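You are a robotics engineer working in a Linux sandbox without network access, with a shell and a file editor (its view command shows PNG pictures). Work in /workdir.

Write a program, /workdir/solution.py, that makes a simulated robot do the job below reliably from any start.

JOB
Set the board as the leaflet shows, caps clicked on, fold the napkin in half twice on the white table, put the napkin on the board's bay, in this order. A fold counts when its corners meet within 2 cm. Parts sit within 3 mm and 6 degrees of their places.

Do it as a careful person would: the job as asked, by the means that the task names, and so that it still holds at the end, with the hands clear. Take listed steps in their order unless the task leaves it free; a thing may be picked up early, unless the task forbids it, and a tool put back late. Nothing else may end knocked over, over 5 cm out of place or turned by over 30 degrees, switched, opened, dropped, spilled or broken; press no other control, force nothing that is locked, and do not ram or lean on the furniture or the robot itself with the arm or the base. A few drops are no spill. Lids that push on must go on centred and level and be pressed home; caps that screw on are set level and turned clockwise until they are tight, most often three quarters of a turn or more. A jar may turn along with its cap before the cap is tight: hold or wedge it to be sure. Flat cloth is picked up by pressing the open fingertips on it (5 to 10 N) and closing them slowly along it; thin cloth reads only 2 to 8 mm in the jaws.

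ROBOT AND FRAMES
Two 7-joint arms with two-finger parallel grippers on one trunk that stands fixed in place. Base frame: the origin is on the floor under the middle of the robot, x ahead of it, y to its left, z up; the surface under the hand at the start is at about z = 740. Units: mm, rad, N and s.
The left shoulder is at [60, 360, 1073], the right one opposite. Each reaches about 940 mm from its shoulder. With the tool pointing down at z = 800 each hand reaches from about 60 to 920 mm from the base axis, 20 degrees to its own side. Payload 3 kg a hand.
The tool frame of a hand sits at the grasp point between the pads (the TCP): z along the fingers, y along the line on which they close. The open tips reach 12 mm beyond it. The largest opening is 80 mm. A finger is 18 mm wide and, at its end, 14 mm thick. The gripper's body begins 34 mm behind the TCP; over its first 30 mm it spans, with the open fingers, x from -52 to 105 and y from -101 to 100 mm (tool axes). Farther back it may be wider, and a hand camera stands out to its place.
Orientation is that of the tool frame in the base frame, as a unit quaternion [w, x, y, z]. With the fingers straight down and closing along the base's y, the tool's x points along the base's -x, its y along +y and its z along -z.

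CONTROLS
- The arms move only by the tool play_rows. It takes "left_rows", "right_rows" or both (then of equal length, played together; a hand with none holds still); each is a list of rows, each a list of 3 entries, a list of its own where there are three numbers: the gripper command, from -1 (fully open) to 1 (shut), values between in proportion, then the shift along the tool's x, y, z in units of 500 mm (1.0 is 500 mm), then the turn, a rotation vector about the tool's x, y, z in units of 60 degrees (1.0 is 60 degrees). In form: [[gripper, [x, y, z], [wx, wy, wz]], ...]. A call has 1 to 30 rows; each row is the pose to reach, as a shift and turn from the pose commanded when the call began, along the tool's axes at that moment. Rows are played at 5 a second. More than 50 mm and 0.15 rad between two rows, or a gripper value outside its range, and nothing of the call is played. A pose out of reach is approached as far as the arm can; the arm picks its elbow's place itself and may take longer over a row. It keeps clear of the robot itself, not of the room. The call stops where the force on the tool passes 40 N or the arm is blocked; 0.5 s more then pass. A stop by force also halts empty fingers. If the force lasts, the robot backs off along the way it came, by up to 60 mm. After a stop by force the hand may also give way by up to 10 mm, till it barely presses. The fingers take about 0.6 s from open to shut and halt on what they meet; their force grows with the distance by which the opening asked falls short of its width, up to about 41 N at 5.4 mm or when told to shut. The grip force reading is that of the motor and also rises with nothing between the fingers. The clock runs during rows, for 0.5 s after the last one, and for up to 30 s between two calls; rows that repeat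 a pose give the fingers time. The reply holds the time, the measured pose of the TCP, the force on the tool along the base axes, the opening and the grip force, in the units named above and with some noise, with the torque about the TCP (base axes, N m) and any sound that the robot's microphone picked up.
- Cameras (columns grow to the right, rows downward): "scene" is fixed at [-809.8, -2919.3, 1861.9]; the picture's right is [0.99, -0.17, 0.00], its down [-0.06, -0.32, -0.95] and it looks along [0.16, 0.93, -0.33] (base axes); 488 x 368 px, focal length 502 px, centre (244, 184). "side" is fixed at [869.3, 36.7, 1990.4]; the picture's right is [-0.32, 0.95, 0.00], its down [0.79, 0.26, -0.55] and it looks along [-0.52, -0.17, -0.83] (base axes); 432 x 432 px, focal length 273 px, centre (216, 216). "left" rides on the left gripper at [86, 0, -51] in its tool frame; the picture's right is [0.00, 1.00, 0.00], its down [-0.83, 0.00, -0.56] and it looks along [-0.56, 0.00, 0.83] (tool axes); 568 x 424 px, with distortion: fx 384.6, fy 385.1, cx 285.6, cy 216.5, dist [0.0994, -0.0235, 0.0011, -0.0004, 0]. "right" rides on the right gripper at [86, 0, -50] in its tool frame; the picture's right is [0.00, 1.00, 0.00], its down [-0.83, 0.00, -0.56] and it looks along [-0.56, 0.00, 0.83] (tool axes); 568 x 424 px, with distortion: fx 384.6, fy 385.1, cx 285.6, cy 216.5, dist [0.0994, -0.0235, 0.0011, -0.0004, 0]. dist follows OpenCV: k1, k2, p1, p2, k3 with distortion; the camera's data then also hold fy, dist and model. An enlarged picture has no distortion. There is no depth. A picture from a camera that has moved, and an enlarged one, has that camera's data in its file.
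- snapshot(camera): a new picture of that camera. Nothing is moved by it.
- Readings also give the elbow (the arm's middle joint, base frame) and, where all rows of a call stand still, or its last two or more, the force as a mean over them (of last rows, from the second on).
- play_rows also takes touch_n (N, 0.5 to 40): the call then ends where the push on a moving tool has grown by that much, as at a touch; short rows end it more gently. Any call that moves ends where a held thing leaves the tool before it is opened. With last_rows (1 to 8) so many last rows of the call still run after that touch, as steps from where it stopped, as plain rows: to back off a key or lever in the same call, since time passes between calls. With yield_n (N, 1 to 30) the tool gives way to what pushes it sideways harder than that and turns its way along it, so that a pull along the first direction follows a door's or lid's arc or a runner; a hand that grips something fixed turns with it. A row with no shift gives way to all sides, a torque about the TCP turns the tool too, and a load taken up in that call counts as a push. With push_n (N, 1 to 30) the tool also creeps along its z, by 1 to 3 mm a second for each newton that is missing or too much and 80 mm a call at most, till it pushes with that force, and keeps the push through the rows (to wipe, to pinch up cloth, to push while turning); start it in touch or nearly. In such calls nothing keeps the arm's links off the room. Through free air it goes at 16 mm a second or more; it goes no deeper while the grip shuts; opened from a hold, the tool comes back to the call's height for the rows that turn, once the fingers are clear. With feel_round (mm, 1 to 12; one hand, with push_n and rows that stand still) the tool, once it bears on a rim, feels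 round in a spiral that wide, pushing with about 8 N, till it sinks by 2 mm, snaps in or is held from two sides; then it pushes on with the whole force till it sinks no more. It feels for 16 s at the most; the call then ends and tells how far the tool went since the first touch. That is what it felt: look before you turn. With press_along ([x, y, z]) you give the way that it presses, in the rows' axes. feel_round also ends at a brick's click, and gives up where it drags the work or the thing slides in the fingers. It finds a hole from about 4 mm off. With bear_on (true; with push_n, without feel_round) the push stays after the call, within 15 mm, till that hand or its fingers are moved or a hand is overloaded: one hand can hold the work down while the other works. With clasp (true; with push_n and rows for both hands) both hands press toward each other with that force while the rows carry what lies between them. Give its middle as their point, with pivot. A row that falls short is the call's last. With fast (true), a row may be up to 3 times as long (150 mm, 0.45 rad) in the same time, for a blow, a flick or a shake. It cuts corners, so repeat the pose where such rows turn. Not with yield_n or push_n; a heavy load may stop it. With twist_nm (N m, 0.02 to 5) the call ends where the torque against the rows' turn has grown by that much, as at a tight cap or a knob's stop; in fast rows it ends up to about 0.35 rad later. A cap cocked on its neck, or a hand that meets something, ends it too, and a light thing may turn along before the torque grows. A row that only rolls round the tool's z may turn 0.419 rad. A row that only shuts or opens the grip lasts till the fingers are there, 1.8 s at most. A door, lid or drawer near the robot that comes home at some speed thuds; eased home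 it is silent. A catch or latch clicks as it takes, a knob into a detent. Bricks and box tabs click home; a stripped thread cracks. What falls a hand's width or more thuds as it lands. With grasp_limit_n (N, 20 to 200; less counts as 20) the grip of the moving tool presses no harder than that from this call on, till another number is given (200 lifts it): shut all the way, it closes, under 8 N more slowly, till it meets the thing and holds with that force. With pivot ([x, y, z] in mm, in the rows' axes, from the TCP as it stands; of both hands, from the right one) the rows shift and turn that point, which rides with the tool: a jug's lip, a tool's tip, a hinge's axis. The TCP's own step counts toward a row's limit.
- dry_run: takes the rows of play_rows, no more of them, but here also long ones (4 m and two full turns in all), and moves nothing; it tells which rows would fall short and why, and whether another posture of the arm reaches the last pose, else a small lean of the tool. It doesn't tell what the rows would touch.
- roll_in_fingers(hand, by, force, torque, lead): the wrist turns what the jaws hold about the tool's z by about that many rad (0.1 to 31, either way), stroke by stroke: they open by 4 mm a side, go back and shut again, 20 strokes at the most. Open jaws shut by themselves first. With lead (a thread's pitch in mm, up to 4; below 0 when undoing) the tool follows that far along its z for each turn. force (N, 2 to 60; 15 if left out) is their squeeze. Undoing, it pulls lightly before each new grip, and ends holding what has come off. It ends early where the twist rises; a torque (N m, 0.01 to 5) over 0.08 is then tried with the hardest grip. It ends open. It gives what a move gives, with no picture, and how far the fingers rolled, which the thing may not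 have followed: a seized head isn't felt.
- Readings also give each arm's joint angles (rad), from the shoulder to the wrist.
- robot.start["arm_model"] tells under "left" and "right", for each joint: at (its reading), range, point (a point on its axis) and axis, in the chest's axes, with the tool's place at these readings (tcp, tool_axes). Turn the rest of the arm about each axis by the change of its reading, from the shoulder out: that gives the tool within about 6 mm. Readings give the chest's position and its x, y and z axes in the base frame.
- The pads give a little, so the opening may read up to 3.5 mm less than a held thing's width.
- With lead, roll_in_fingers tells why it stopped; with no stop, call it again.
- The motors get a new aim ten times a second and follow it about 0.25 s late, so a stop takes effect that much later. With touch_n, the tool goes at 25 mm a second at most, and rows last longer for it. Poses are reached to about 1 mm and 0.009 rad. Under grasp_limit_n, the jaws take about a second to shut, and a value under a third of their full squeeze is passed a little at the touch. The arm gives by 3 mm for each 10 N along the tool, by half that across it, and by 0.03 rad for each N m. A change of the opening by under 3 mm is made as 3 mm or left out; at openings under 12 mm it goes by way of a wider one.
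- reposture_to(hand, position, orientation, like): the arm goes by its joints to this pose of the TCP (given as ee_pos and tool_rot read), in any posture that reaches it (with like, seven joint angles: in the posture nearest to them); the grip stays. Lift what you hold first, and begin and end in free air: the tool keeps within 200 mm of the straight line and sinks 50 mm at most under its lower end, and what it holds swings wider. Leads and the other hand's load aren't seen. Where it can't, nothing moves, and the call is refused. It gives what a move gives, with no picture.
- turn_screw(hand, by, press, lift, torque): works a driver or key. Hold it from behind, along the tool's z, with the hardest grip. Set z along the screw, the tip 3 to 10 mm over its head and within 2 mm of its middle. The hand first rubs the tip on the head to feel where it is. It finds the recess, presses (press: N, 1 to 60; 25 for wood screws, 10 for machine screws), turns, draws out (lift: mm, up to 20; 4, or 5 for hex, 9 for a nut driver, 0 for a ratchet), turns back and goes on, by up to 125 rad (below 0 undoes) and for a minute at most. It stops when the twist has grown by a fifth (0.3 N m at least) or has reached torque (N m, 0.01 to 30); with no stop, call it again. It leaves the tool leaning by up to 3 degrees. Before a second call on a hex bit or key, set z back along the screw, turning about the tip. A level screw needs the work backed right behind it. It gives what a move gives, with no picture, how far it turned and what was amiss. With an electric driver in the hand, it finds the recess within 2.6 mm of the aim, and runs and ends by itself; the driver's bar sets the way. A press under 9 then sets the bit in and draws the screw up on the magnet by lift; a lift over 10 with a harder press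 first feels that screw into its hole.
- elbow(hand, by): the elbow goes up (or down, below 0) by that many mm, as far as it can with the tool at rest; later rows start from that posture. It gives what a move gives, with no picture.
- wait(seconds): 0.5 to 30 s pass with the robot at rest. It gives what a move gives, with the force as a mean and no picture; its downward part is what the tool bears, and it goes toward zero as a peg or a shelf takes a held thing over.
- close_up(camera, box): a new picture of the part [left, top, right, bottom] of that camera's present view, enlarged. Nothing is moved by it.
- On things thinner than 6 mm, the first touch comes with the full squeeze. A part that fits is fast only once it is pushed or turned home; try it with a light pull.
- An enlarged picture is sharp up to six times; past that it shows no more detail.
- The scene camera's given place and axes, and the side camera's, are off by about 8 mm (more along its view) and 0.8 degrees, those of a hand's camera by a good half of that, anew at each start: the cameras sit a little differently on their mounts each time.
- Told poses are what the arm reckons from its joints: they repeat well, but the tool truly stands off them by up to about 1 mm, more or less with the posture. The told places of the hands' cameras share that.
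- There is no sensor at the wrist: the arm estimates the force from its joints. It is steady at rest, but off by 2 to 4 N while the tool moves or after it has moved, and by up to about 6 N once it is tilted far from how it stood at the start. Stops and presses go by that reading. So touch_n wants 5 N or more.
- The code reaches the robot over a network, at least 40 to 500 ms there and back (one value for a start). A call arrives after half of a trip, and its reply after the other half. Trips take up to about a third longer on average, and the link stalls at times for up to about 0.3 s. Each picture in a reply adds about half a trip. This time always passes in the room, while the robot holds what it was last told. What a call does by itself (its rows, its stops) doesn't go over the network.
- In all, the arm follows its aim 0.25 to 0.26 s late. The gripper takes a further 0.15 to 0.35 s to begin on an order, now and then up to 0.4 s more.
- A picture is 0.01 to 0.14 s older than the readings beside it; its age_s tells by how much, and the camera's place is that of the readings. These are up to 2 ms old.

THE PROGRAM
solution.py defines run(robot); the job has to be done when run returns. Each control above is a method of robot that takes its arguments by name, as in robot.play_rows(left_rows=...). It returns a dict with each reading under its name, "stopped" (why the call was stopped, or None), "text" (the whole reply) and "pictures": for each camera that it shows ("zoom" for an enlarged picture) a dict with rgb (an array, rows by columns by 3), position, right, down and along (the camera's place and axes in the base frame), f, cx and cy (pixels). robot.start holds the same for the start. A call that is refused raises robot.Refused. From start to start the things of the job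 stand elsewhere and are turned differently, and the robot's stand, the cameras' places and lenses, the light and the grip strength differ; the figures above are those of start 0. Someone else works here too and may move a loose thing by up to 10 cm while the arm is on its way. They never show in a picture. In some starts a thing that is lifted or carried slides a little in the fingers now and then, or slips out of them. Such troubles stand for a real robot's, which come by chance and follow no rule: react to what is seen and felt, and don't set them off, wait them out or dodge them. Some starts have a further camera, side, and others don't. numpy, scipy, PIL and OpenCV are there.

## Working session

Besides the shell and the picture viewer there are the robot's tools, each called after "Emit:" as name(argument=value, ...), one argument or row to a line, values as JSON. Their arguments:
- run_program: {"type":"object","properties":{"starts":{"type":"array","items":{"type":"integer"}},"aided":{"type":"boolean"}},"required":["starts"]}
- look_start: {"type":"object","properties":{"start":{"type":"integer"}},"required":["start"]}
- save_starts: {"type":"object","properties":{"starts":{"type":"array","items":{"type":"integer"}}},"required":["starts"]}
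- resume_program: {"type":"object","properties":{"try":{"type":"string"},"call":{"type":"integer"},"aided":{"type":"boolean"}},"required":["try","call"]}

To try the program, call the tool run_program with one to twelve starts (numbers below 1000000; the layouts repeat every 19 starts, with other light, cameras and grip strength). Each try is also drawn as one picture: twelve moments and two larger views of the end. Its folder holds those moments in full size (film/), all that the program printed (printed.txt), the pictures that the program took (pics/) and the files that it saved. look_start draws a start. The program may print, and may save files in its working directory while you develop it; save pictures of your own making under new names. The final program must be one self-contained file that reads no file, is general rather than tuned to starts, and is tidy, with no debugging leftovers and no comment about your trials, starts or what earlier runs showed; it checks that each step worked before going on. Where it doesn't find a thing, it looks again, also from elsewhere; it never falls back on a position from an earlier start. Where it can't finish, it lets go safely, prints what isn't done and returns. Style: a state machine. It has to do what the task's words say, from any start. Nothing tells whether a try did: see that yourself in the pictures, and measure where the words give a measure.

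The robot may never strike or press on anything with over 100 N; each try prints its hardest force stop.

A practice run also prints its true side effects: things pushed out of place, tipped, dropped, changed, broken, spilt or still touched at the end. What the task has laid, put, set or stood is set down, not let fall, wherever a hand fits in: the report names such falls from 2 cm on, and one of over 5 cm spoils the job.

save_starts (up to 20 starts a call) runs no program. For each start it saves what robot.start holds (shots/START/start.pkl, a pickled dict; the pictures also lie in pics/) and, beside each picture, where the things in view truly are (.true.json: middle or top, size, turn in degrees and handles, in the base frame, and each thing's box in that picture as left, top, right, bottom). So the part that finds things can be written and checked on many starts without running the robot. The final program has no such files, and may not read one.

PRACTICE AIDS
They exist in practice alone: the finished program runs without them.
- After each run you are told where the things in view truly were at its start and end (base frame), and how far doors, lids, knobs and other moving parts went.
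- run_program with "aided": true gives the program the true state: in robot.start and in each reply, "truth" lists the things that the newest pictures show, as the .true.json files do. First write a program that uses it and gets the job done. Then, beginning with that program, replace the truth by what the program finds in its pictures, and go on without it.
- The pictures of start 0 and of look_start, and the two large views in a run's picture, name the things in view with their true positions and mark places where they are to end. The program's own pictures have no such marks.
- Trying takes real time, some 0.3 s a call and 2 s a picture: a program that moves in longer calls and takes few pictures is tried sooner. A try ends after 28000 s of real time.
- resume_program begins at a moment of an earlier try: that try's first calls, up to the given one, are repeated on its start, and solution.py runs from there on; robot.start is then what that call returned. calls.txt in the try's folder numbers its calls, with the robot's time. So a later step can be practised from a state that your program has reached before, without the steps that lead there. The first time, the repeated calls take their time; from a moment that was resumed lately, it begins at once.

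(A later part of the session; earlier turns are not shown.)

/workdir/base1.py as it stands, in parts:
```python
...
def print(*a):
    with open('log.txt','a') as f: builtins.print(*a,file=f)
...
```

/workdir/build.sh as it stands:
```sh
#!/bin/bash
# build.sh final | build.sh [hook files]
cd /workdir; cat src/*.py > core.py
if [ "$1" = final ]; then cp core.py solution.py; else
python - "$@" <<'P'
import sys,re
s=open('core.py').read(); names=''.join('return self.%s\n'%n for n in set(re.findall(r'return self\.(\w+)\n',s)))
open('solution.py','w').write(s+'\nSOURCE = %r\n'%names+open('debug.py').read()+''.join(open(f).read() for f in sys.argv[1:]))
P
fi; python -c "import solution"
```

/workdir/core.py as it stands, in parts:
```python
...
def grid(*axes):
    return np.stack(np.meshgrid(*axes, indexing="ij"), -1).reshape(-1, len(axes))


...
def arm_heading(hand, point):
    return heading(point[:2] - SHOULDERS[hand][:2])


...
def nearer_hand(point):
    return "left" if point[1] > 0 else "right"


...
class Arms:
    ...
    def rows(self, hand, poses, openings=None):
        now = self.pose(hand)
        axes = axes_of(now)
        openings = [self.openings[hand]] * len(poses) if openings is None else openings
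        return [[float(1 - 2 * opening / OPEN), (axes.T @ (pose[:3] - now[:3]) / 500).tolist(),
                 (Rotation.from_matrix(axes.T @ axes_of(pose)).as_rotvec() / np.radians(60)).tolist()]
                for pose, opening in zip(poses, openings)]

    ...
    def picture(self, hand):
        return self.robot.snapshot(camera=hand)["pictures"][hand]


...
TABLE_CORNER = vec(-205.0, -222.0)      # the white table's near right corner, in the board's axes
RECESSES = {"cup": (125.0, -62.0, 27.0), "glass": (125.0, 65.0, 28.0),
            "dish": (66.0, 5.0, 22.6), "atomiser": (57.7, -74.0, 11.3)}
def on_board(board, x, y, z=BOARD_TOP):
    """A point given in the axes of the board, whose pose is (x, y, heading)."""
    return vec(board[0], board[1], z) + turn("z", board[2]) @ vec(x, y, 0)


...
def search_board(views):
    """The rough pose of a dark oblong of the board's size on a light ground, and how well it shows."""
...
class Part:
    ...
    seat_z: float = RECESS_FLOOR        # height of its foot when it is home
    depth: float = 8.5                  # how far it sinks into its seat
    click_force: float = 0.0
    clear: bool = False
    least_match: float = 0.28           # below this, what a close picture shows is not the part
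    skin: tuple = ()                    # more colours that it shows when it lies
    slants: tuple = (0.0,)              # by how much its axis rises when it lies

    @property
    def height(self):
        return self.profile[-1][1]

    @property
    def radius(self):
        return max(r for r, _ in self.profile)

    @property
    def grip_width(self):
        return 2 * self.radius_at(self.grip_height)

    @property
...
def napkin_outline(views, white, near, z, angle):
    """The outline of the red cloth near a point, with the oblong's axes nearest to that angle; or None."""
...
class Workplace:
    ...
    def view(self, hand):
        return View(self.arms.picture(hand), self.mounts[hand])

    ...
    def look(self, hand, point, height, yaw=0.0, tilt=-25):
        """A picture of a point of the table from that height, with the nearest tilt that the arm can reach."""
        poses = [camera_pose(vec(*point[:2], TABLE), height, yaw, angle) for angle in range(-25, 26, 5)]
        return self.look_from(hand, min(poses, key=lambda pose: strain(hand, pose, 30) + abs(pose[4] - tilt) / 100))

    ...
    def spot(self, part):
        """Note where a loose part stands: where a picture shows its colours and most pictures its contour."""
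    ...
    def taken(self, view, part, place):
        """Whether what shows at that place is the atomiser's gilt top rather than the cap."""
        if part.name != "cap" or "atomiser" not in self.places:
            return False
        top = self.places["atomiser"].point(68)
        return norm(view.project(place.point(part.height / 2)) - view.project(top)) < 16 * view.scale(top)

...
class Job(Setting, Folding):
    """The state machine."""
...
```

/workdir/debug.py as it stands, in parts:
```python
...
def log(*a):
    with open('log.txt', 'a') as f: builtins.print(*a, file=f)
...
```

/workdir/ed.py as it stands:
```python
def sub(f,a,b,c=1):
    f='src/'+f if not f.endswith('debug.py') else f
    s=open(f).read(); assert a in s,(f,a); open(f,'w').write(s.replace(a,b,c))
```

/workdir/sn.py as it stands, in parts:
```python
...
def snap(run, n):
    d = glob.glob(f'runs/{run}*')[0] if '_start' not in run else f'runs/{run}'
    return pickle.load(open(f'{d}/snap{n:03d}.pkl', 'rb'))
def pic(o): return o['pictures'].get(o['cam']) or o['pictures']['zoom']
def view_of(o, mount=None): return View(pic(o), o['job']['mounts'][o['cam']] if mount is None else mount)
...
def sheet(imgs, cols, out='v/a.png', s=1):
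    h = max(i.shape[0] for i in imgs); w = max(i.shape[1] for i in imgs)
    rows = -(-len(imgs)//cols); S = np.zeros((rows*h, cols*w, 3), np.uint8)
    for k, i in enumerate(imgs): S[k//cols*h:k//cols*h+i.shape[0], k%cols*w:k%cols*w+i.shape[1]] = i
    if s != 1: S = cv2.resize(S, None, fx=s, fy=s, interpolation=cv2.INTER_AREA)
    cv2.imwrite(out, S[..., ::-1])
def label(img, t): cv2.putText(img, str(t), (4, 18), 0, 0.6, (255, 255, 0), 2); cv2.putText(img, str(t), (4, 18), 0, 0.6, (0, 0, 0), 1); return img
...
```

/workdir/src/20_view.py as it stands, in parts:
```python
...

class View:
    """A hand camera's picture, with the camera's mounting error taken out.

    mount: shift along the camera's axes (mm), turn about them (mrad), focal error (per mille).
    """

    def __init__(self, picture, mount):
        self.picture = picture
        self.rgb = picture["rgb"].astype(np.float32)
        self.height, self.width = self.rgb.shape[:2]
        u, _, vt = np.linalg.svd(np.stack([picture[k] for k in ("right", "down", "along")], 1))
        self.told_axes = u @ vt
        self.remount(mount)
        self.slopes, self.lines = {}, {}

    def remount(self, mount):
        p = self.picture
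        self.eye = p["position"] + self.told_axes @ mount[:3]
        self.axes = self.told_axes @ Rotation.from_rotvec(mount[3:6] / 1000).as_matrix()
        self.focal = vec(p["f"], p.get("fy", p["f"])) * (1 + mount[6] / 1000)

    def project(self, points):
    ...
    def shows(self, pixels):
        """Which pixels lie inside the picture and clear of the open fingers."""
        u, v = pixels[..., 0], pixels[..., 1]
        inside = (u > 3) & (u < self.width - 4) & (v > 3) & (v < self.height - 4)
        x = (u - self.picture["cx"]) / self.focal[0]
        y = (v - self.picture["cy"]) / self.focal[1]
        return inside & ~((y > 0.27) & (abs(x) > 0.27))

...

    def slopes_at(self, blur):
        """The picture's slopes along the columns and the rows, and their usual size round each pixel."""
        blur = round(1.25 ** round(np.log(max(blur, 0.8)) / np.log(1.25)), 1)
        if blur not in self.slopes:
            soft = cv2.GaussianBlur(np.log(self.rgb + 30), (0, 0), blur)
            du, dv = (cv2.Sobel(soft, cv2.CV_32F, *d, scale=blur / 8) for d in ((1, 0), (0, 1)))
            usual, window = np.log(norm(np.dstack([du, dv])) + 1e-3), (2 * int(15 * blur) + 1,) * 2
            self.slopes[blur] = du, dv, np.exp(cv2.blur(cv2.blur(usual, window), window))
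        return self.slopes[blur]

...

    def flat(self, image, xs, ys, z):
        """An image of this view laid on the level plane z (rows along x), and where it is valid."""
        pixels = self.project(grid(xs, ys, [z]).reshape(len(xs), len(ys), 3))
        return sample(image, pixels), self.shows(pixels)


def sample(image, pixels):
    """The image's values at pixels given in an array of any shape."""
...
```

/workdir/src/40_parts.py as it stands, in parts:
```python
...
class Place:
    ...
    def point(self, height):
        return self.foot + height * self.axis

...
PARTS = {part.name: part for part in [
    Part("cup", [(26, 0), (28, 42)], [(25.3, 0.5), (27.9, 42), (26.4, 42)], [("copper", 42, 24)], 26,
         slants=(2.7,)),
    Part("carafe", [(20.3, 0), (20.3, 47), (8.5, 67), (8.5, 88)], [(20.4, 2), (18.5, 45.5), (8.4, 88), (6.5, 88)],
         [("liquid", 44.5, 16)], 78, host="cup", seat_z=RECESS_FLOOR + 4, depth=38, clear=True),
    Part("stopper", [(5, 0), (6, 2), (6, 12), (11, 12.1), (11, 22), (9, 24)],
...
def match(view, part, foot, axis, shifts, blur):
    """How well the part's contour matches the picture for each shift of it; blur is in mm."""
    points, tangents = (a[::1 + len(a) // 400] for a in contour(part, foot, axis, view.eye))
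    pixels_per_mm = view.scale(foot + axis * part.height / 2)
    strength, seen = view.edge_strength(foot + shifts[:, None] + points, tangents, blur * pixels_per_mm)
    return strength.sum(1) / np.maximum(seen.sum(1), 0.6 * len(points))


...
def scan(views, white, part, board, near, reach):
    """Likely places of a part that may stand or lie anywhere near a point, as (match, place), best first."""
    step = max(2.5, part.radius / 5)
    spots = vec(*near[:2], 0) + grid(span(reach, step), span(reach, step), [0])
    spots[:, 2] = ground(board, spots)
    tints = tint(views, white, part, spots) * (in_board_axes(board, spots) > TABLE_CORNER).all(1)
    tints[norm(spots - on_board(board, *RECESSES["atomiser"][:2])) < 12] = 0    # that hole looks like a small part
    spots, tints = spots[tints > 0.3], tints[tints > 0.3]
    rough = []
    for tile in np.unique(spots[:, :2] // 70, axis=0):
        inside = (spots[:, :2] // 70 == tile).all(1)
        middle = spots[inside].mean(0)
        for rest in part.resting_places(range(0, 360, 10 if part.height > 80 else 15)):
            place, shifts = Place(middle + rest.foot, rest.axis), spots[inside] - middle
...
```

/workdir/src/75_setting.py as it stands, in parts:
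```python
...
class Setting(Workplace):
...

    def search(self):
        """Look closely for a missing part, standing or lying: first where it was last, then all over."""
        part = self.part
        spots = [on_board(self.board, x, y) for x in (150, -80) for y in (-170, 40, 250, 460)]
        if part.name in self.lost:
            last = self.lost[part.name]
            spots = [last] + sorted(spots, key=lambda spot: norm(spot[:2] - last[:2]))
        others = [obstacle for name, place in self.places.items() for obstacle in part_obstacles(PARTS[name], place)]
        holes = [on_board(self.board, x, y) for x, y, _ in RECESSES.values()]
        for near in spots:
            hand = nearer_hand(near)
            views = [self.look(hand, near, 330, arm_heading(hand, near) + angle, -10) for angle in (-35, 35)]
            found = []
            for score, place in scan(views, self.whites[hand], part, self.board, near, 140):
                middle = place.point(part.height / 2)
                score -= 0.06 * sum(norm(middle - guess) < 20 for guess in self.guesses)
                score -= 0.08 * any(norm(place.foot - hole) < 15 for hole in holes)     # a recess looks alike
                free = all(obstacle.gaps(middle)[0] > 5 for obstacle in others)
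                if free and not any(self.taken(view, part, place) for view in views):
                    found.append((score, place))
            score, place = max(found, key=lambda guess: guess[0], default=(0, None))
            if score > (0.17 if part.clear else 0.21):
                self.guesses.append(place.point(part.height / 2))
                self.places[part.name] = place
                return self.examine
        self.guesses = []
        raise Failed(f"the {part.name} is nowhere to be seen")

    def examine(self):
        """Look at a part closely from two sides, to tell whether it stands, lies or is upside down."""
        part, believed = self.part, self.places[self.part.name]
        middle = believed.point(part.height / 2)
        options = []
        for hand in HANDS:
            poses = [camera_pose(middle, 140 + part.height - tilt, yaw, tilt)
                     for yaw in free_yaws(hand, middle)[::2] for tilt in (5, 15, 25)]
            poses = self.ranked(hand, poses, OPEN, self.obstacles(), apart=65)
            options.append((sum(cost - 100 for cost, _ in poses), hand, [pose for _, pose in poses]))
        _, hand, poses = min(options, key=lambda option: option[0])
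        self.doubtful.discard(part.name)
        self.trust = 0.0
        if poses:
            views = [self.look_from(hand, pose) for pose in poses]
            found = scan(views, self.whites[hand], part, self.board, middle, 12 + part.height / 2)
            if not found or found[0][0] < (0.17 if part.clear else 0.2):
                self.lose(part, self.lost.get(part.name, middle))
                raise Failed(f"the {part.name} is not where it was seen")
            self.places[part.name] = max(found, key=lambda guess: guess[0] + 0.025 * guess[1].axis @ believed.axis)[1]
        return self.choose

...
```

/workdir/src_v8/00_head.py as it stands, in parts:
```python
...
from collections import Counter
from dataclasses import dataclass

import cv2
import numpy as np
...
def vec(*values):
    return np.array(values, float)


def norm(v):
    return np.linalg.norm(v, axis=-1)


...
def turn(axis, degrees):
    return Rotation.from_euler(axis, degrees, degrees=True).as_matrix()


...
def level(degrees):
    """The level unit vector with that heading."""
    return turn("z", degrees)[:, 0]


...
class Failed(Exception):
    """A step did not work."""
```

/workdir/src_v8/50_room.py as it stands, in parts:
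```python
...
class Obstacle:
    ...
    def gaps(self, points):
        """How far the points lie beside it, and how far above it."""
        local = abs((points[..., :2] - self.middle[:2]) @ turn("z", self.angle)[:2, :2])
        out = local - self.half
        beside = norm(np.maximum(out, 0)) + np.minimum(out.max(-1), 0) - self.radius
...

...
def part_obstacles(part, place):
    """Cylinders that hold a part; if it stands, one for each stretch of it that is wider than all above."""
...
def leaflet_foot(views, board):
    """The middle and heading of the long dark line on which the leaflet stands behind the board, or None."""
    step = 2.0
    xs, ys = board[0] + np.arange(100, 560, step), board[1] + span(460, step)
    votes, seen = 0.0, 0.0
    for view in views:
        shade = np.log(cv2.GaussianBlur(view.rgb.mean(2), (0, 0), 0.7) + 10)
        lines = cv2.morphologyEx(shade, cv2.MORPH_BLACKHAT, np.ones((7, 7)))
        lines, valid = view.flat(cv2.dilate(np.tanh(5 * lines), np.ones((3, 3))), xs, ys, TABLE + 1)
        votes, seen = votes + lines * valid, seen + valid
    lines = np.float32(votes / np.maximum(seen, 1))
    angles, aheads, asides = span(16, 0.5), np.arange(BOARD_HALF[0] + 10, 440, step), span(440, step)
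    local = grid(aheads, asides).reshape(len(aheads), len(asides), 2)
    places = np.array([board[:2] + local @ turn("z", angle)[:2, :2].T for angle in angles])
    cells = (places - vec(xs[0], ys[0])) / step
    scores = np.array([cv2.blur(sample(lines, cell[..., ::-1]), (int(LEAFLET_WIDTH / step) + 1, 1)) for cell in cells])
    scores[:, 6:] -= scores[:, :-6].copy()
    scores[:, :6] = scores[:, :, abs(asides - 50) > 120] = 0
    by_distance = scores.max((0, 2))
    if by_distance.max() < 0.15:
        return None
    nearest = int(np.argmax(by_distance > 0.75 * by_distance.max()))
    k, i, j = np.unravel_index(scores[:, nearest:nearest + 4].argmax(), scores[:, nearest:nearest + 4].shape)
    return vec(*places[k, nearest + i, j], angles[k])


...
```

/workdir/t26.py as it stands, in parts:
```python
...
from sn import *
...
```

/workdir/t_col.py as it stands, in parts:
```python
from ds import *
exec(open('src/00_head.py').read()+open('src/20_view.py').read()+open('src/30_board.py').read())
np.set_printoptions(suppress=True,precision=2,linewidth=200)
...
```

```bash
cd /workdir; cat > t39.py <<'E'
# replay the survey offline: time and peak memory
from sn import *
import resource, time
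def rss(t): print(t,'peak %d MB'%(resource.getrusage(0).ru_maxrss/1024),'cpu %.1f'%time.process_time(),flush=True)
rss('start'); run=sys.argv[1]
O=[snap(run,n) for n in range(1,19)]; J=O[-1]['job']
class R: start={}
j=Job(R); j.board=J['board']; j.mounts=J['mounts']; j.whites=J['whites']
j.overviews=[(o['cam'],View(pic(o),J['mounts'][o['cam']])) for o in O]; rss('views')
search_board([v for _,v in j.overviews[:2]]); rss('board')
print([j.spot(p) for p in PARTS.values()],{k:p.foot[:2].round(1).tolist() for k,p in j.places.items()}); rss('spot')
V=[v for _,v in j.overviews[-6:]]; print(leaflet_foot(V,j.board)); rss('leaflet')
k=napkin_outline(V[3:],J['whites']['left'],on_board(j.board,-45,300),743,0); rss('napkin')
s=scan(V[3:5],J['whites']['left'],PARTS['glass'],j.board,j.places['glass'].foot,140); print(s[0]); rss('scan')
E
python t39.py 046_start920
python - <<'E'
from ed import sub
sub('00_head.py','from dataclasses import dataclass\n','from dataclasses import dataclass\nfrom functools import lru_cache\n')
s=open('src/20_view.py').read()
a=s.index('    def slopes_at'); b=s.index('    def flat(')
s=s[:a]+'''    @lru_cache(maxsize=8)
    def slopes(self, blur):
        """The picture's slopes along the columns and the rows."""
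        soft = cv2.GaussianBlur(np.log(self.rgb + 30), (0, 0), blur)
        return [cv2.Sobel(soft, cv2.CV_32F, *d, scale=blur / 8) for d in ((1, 0), (0, 1))]

    @lru_cache(maxsize=4)
    def roughness(self, blur):
        """The size that a slope must have round each pixel to stand out from what is usual there."""
        usual, window = np.log(norm(np.dstack(self.slopes(blur))) + 1e-3), (2 * int(15 * blur) + 1,) * 2
        return 3 * np.exp(cv2.blur(cv2.blur(usual, window), window)) + 0.01

    @lru_cache(maxsize=4)
    def lines(self, reach):
        """For every 15 degrees of direction: the clearest fine edge within reach of each pixel, from 0 to 255."""
        du, dv = self.slopes(SHARP)
        around = cv2.getStructuringElement(cv2.MORPH_ELLIPSE, (2 * reach + 1,) * 2)
        maps = []
        for cos, sin, _ in (level(angle).tolist() for angle in range(0, 180, 15)):
            clear = np.maximum(norm(du * cos + dv * sin) - norm(du * sin - dv * cos), 0)
            end = np.int32(np.round(4 * vec(-sin, cos)))
            stroke = cv2.line(np.zeros((9, 9), np.float32), (4 + end).tolist(), (4 - end).tolist(), 1)
            line = cv2.filter2D(clear / (clear + self.roughness(SHARP)), -1, stroke / stroke.sum())
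            maps.append(cv2.dilate(np.uint8(255 * line.clip(0, 1)), around))
        return np.array(maps)

    def edge_strength(self, points, tangents, blur, relative=False):
        """How clear an edge runs along each point of a curve (0 to 1), and which points are in view.

        With relative, it is weighed against what is round it, so that a faint edge on a plain ground counts.
        """
        blur = round(1.25 ** round(np.log(max(blur, SHARP)) / np.log(1.25)), 1)
        pixels, normals = self.normals(points, tangents)
        du, dv = (sample(slope, pixels) for slope in self.slopes(blur))
        across = norm(du * normals[..., :1] + dv * normals[..., 1:])
        along = norm(du * normals[..., 1:] - dv * normals[..., :1])
        clear = np.maximum(across - along, 0)
        seen = self.shows(pixels)
        return seen * clear / (clear + (sample(self.roughness(blur), pixels) if relative else 0.1)), seen

    def edge_nearby(self, points, tangents, reach):
        """How clear an edge of a curve's direction is to be found within reach (pixels) of each of its points."""
        pixels, normals = self.normals(points, tangents)
        direction = np.int32(np.round(np.degrees(np.arctan2(normals[..., 1], normals[..., 0])) / 15)) % 12
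        u, v = np.moveaxis(np.int32(np.clip(pixels + 0.5, 0, (self.width - 1, self.height - 1))), -1, 0)
        return self.lines(reach)[direction, v, u] * self.shows(pixels) / 255

'''+s[b:]
s=s.replace('''        self.slopes, self.lines = {}, {}
''','').replace('class View:','SHARP = 0.8     # the least blur, in pixels, with which edges are looked for\n\n\nclass View:')
open('src/20_view.py','w').write(s)
sub('50_room.py','''    places = np.array([board[:2] + local @ turn("z", angle)[:2, :2].T for angle in angles])
    cells = (places - vec(xs[0], ys[0])) / step
''','''    cells = ((board[:2] + local @ turn("z", angle)[:2, :2].T - vec(xs[0], ys[0])) / step for angle in angles)
''')
sub('50_room.py','return vec(*places[k, nearest + i, j], angles[k])','return vec(*on_board(vec(*board[:2], angles[k]), *local[nearest + i, j])[:2], angles[k])')
sub('40_parts.py','> TABLE_CORNER).all(1)','> TABLE_CORNER - part.radius / 2).all(1)')
s=open('src/75_setting.py').read()
a=s.index('    def search(self)'); b=s.index('    def examine')
s=s[:a]+'''    def best_guess(self, near):
        """Look round a point from two sides; returns the likeliest place of the missing part there, with its match."""
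        part, hand = self.part, nearer_hand(near)
        views = [self.look(hand, near, 330, arm_heading(hand, near) + angle, -10) for angle in (-35, 35)]
        others = [obstacle for name, place in self.places.items() for obstacle in part_obstacles(PARTS[name], place)]
        holes = [on_board(self.board, x, y) for x, y, _ in RECESSES.values()]
        found = []
        for score, place in scan(views, self.whites[hand], part, self.board, near, 140):
            middle = place.point(part.height / 2)
            score -= 0.06 * sum(norm(middle - guess) < 20 for guess in self.guesses)
            score -= 0.08 * any(norm(place.foot - hole) < 15 for hole in holes)     # a recess looks alike
            free = all(obstacle.gaps(middle)[0] > 5 for obstacle in others)
            if free and not any(self.taken(view, part, place) for view in views):
                found.append((score, place))
        return max(found, key=lambda guess: guess[0], default=(0, None))

    def search(self):
        """Look closely for a missing part, standing or lying: first where it was last, then all over."""
        part = self.part
        spots = [on_board(self.board, x, y) for x in (150, -80) for y in (-170, 40, 250, 460)]
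        if part.name in self.lost:
            last = self.lost[part.name]
            spots = [last] + sorted(spots, key=lambda spot: norm(spot[:2] - last[:2]))
        least = 0.17 if part.clear else 0.21
        for near in spots:
            score, place = self.best_guess(near)
            if least - 0.04 < score <= least and norm((place.point(part.height / 2) - near)[:2]) > 50:
                score, place = self.best_guess(place.point(part.height / 2))
            if score > least:
                self.guesses.append(place.point(part.height / 2))
                self.places[part.name] = place
                return self.examine
        self.guesses = []
        raise Failed(f"the {part.name} is nowhere to be seen")

'''+s[b:]
open('src/75_setting.py','w').write(s)
E
./build.sh; python t39.py 046_start920
```

```text
start peak 89 MB cpu 1.0
views peak 153 MB cpu 1.0
board peak 175 MB cpu 3.1
[True, True, True, True, True, True, True] {'cup': [765.8, 5.0], 'carafe': [566.7, -310.9], 'stopper': [669.8, 8.6], 'glass': [672.3, 282.1], 'dish': [889.7, -331.0], 'atomiser': [629.1, -324.4], 'cap': [842.7, 197.6]}
spot peak 370 MB cpu 12.2
[840.8 -55.7  -5.5]
leaflet peak 499 MB cpu 12.6
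napkin peak 499 MB cpu 12.8
(np.float64(0.2962726224143559), Place(foot=array([673.8, 281.2, 740. ]), axis=array([0., 0., 1.])))
scan peak 500 MB cpu 27.5
start peak 90 MB cpu 0.7
views peak 153 MB cpu 0.7
board peak 175 MB cpu 2.9
[True, True, True, True, True, True, True] {'cup': [765.8, 5.0], 'carafe': [566.7, -310.9], 'stopper': [669.8, 8.6], 'glass': [672.3, 282.1], 'dish': [889.7, -331.0], 'atomiser': [629.1, -324.4], 'cap': [842.7, 197.6]}
spot peak 250 MB cpu 11.8
[840.8 -55.7  -5.5]
leaflet peak 257 MB cpu 12.0
napkin peak 289 MB cpu 12.2
(np.float64(0.29627262156108153), Place(foot=array([673.8, 281.2, 740. ]), axis=array([0., 0., 1.])))
scan peak 289 MB cpu 25.9
```

```bash
cd /workdir; python - <<'E'
from ed import sub
sub('20_view.py','''        self.rgb = picture["rgb"].astype(np.float32)
        self.height, self.width = self.rgb.shape[:2]
''','''        self.height, self.width = picture["rgb"].shape[:2]
''')
sub('20_view.py','''    def remount(self''','''    @property
    def rgb(self):
        return np.float32(self.picture["rgb"])

    def remount(self''')
sub('20_view.py','''        pixels = self.project(grid(xs, ys, [z]).reshape(len(xs), len(ys), 3))
''','''        strips = [self.project(grid(strip, ys, [z])).astype(np.float32) for strip in np.array_split(xs, 12)]
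        pixels = np.concatenate(strips).reshape(len(xs), len(ys), 2)
''')
sub('20_view.py','@lru_cache(maxsize=8)','@lru_cache(maxsize=6)')
E
./build.sh; python t39.py 046_start920; python t26.py 046_start928 dish 23 2>&1 | cut -c1-330; python cs.py 046 | cut -c1-250; grep -n "SHOT" runs/046_start928/log.txt | sed -n 21,25p
```

```text
start peak 90 MB cpu 0.5
views peak 104 MB cpu 0.6
board peak 123 MB cpu 2.7
[True, True, True, True, True, True, True] {'cup': [765.8, 5.0], 'carafe': [566.7, -310.9], 'stopper': [669.8, 8.6], 'glass': [672.3, 282.1], 'dish': [889.7, -331.0], 'atomiser': [629.1, -324.4], 'cap': [842.7, 197.6]}
spot peak 164 MB cpu 10.9
[840.8 -55.7  -5.5]
leaflet peak 188 MB cpu 11.2
napkin peak 188 MB cpu 11.3
(np.float64(0.29627262156108153), Place(foot=array([673.8, 281.2, 740. ]), axis=array([0., 0., 1.])))
scan peak 188 MB cpu 25.6
23 [407.0, -393.0, 762.0] 82 None tint [1.] 3s [(np.float64(0.48), array([ 406.1, -392.3,  763.1]), array([ 0.3, -0.9,  0.1])), (np.float64(0.22), array([ 400.1, -395.3,  763.1]), array([1. , 0.2, 0.1])), (np.float64(0.19), array([ 406.2, -394.7,  757.6]), array([-0. , -0.1,  1. ]))]
912 L0 {mode=full} w=[2.2,2.2] firs:3 w=5.7 seco:12 turn:11 w=5.7 !L drag:12
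913 L1 {mode=glass,inject=glass,tip=-30} 
914 L2 {mode=full} w=[2.2,2.2] firs:4 w=5.6 seco:14 turn:13 !L w=5.6 !L drag:16
915 L3 {mode=full} w=[2.2,2.3] firs:3 X[80.0,60.9] reco:5 X[80.0,60.3] reco:3 !L w=4.9 seco:10 turn:12 w=5.6 !L drag:9
917 L5 {mode=full} FAIL(it slipped out of the fingers')) w=[2.2,2.2] firs:5 w=5.5 seco:9 turn:14 w=5.2 !L drag:9
919 L7 {mode=full} w=[2.4,2.2] firs:3 w=5.4 seco:11 turn:10 !L w=5.8 drag:13
920 L8 {mode=full} 
921 L9 {mode=glass,inject=glass,tip=-32,far=100} 
924 L12 {mode=full} FAIL(the cup is not under the fingers')) w=[2.2,2.2] firs:3 w=6.1 seco:12 turn:10 !L w=5.9 !L drag:12 turn:12 !L w=5.3 drag:12
926 L14 {mode=full} FAIL(it slipped out of the fingers')) FAIL(the stopper is not under the fingers) w=[2.2,2.2] firs:3 w=5.8 seco:10 turn:12 w=4.8 !L drag:10
928 L16 {mode=dish,inject=dish,tip=-55,far=30} FAIL(the dish is not where it was seen')) FAIL(the dish is not where it was seen')) FAIL(the dish is not where it was seen')) FAIL(the dish is nowhere to be seen'))
930 L18 {mode=full} w=[2.2,2.1] firs:5 w=5.4 seco:10 turn:5 !L !L w=5.8 !L !L drag:16
96:  SHOT 21 right search [407.0, -393.0, 762.0] tilt 82
99:  SHOT 22 right search [407.0, -393.0, 762.0] tilt 82
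104:  SHOT 23 right examine [407.0, -393.0, 762.0] tilt 82
107:  SHOT 24 right examine [407.0, -393.0, 762.0] tilt 82
117:  SHOT 25 right search [407.0, -393.0, 762.0] tilt 82
```

```bash
cd /workdir; for n in 915 924; do echo == $n; awk '/STATE first_fold/{p=1} p' runs/046_start$n/log.txt | grep -E "NOTE|FAIL|STATE|STOP" | cut -c1-210; done; python - <<'E'
from sn import *
import re
ims=[]
for n in (912,914,915,917,919,924,926,930):
    L=open(f'runs/046_start{n}/log.txt').read()
    k=int(re.findall(r'SHOT (\d+) left look_at_napkin',L)[-1]); o=snap(f'046_start{n}',k); v=view_of(o); B=o['job']['board']
    im,_=v.flat(v.rgb,B[0]+np.arange(170,-200,-1.),B[1]+np.arange(140,-140,-1.),757); ims.append(label(np.uint8(im).copy(),n))
sheet(ims,4)
E
```

```text
== 915
STATE first_fold cap t=725 real=1540
STATE look_at_napkin cap t=737 real=1574
NOTE look_at_napkin [601.3 227.7] -0.4 [135.1 267.9] 0.89
STATE pinch_end cap t=748 real=1587
FAIL pinch_end Failed('the fingers did not take both layers cleanly') [80.0, 60.9]
STATE recover cap t=766 real=1632
STATE look_at_napkin cap t=770 real=1643
NOTE look_at_napkin [603.4 223.9] -1.5 [134.8 265.1] 0.86
STATE pinch_end cap t=774 real=1649
FAIL pinch_end Failed('the fingers did not take both layers cleanly') [80.0, 60.3]
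STATE recover cap t=792 real=1698
STATE look_at_napkin cap t=796 real=1707
NOTE look_at_napkin [604.3 215.6] -2.2 [133.8 265.1] 0.86
STATE pinch_end cap t=800 real=1713
  t=816.0 [2] {'push_n': 8, 'grasp_limit_n': 200} l [592.9, 301.4, 753.6] F=[-1.8, 1.9, 0.1] T=[-0.34, -0.18, 0.01] w=4.9 gf=1.5 STOP stopped in row 2 (left hand): the held thing left the tool; the commanded po
NOTE pinch_end 4.9
STATE second_fold cap t=816 real=1751
STATE look_at_napkin cap t=834 real=1808
NOTE look_at_napkin [602.8 150.4] 0.0 [141. 133.] 0.89
STATE turn_napkin cap t=840 real=1814
STATE look_at_napkin cap t=856 real=1871
NOTE look_at_napkin [606.5 192.4] 133.7 [139.6 134.9] 0.90
STATE pinch_corner cap t=861 real=1878
NOTE pinch_corner 5.6
STATE drag_into_bay cap t=876 real=1931
  t=877.1 [6]  l [600.4, 130.6, 767.3] F=[-2.3, 0.6, -0.8] T=[0.0, -0.09, -0.02] w=4.3 gf=2.9 STOP stopped in row 4 (left hand): the held thing left the tool; the commanded pose is now the measured one
STATE look_at_napkin cap t=894 real=2022
NOTE look_at_napkin [621.8 -57.1] 128.2 [133.6 136.6] 0.90
STATE check_board cap t=898 real=2028
STATE finish cap t=913 real=2046
STATE report cap t=917 real=2051
== 924
STATE first_fold cap t=653 real=1250
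STATE look_at_napkin cap t=665 real=1309
NOTE look_at_napkin [505.2 277. ] -0.5 [135.2 267.9] 0.89
STATE pinch_end cap t=677 real=1332
NOTE pinch_end 6.1
STATE second_fold cap t=694 real=1391
STATE look_at_napkin cap t=714 real=1451
NOTE look_at_napkin [507.1 210. ] -1.0 [140.4 133.7] 0.87
STATE turn_napkin cap t=720 real=1459
STATE look_at_napkin cap t=738 real=1507
NOTE look_at_napkin [507.2 237.3] 134.2 [137.9 133.6] 0.90
STATE pinch_corner cap t=743 real=1514
  t=758.2 [16] {'push_n': 14} l [511.8, 172.5, 755.2] F=[0.4, 0.0, 1.7] T=[0.12, 0.02, 0.09] w=9.8 gf=1.0 STOP stopped in row 16 (left hand): the held thing left the tool; the commanded pose is now the measured
NOTE pinch_corner 5.9
STATE drag_into_bay cap t=762 real=1573
  t=764.2 [6]  l [511.4, 166.4, 781.6] F=[1.3, -0.1, -0.5] T=[0.03, 0.04, 0.15] w=5.1 gf=0.1 STOP stopped in row 6 (left hand): the held thing left the tool; the commanded pose is now the measured one
STATE look_at_napkin cap t=778 real=1604
NOTE look_at_napkin [503.3 205.5] 141.7 [137.5 126.8] 0.84
STATE turn_napkin cap t=801 real=1637
STATE look_at_napkin cap t=816 real=1674
NOTE look_at_napkin [504.6 242.9] 133.3 [136.9 134.2] 0.88
STATE pinch_corner cap t=821 real=1681
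  t=837.5 [2] {'push_n': 14, 'grasp_limit_n': 200} l [505.9, 190.6, 754.5] F=[-1.4, -1.1, 1.3] T=[0.08, -0.08, 0.04] w=5.3 gf=2.8 STOP stopped in row 2 (left hand): the held thing left the tool; the commanded p
NOTE pinch_corner 5.3
STATE drag_into_bay cap t=838 real=1734
STATE look_at_napkin cap t=851 real=1796
NOTE look_at_napkin [495.1 -15.7] 139.1 [132.7 133.7] 0.90
STATE check_board cap t=855 real=1802
STATE finish cap t=873 real=1822
STATE report cap t=878 real=1826
```

View /workdir/v/a.png

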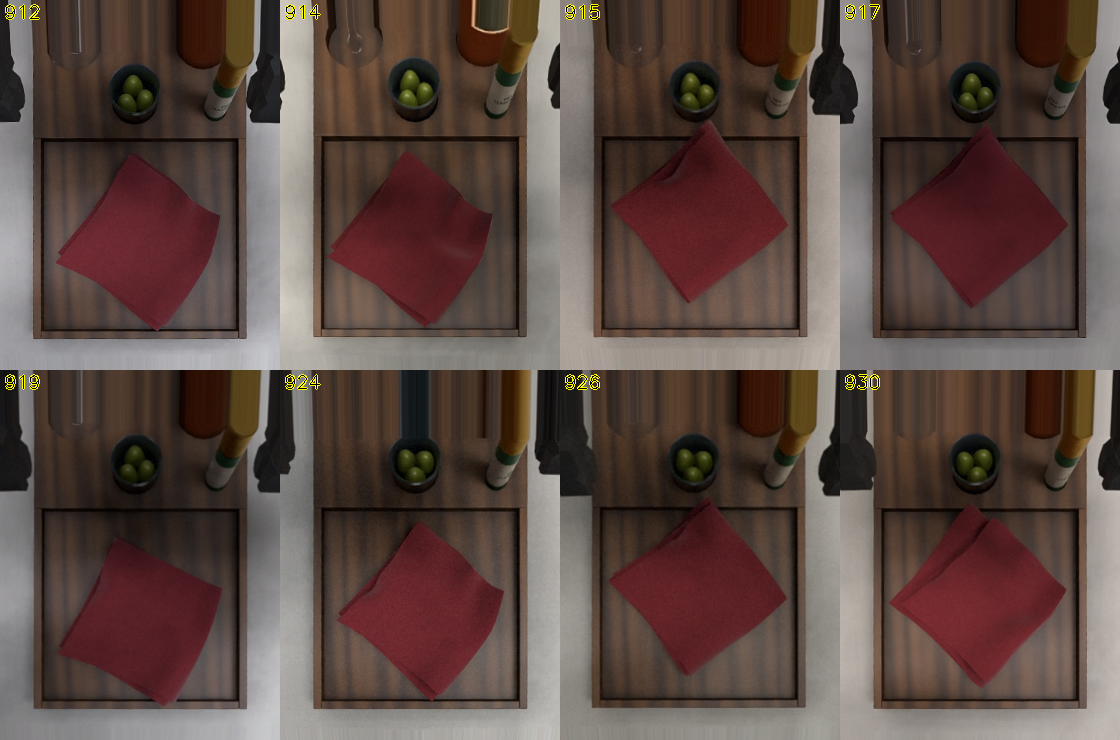

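```bash
cd /workdir; ./build.sh final; awk 'length>120' solution.py; wc -l solution.py; cp -r src src_v9
```

```text
2018 solution.py
```

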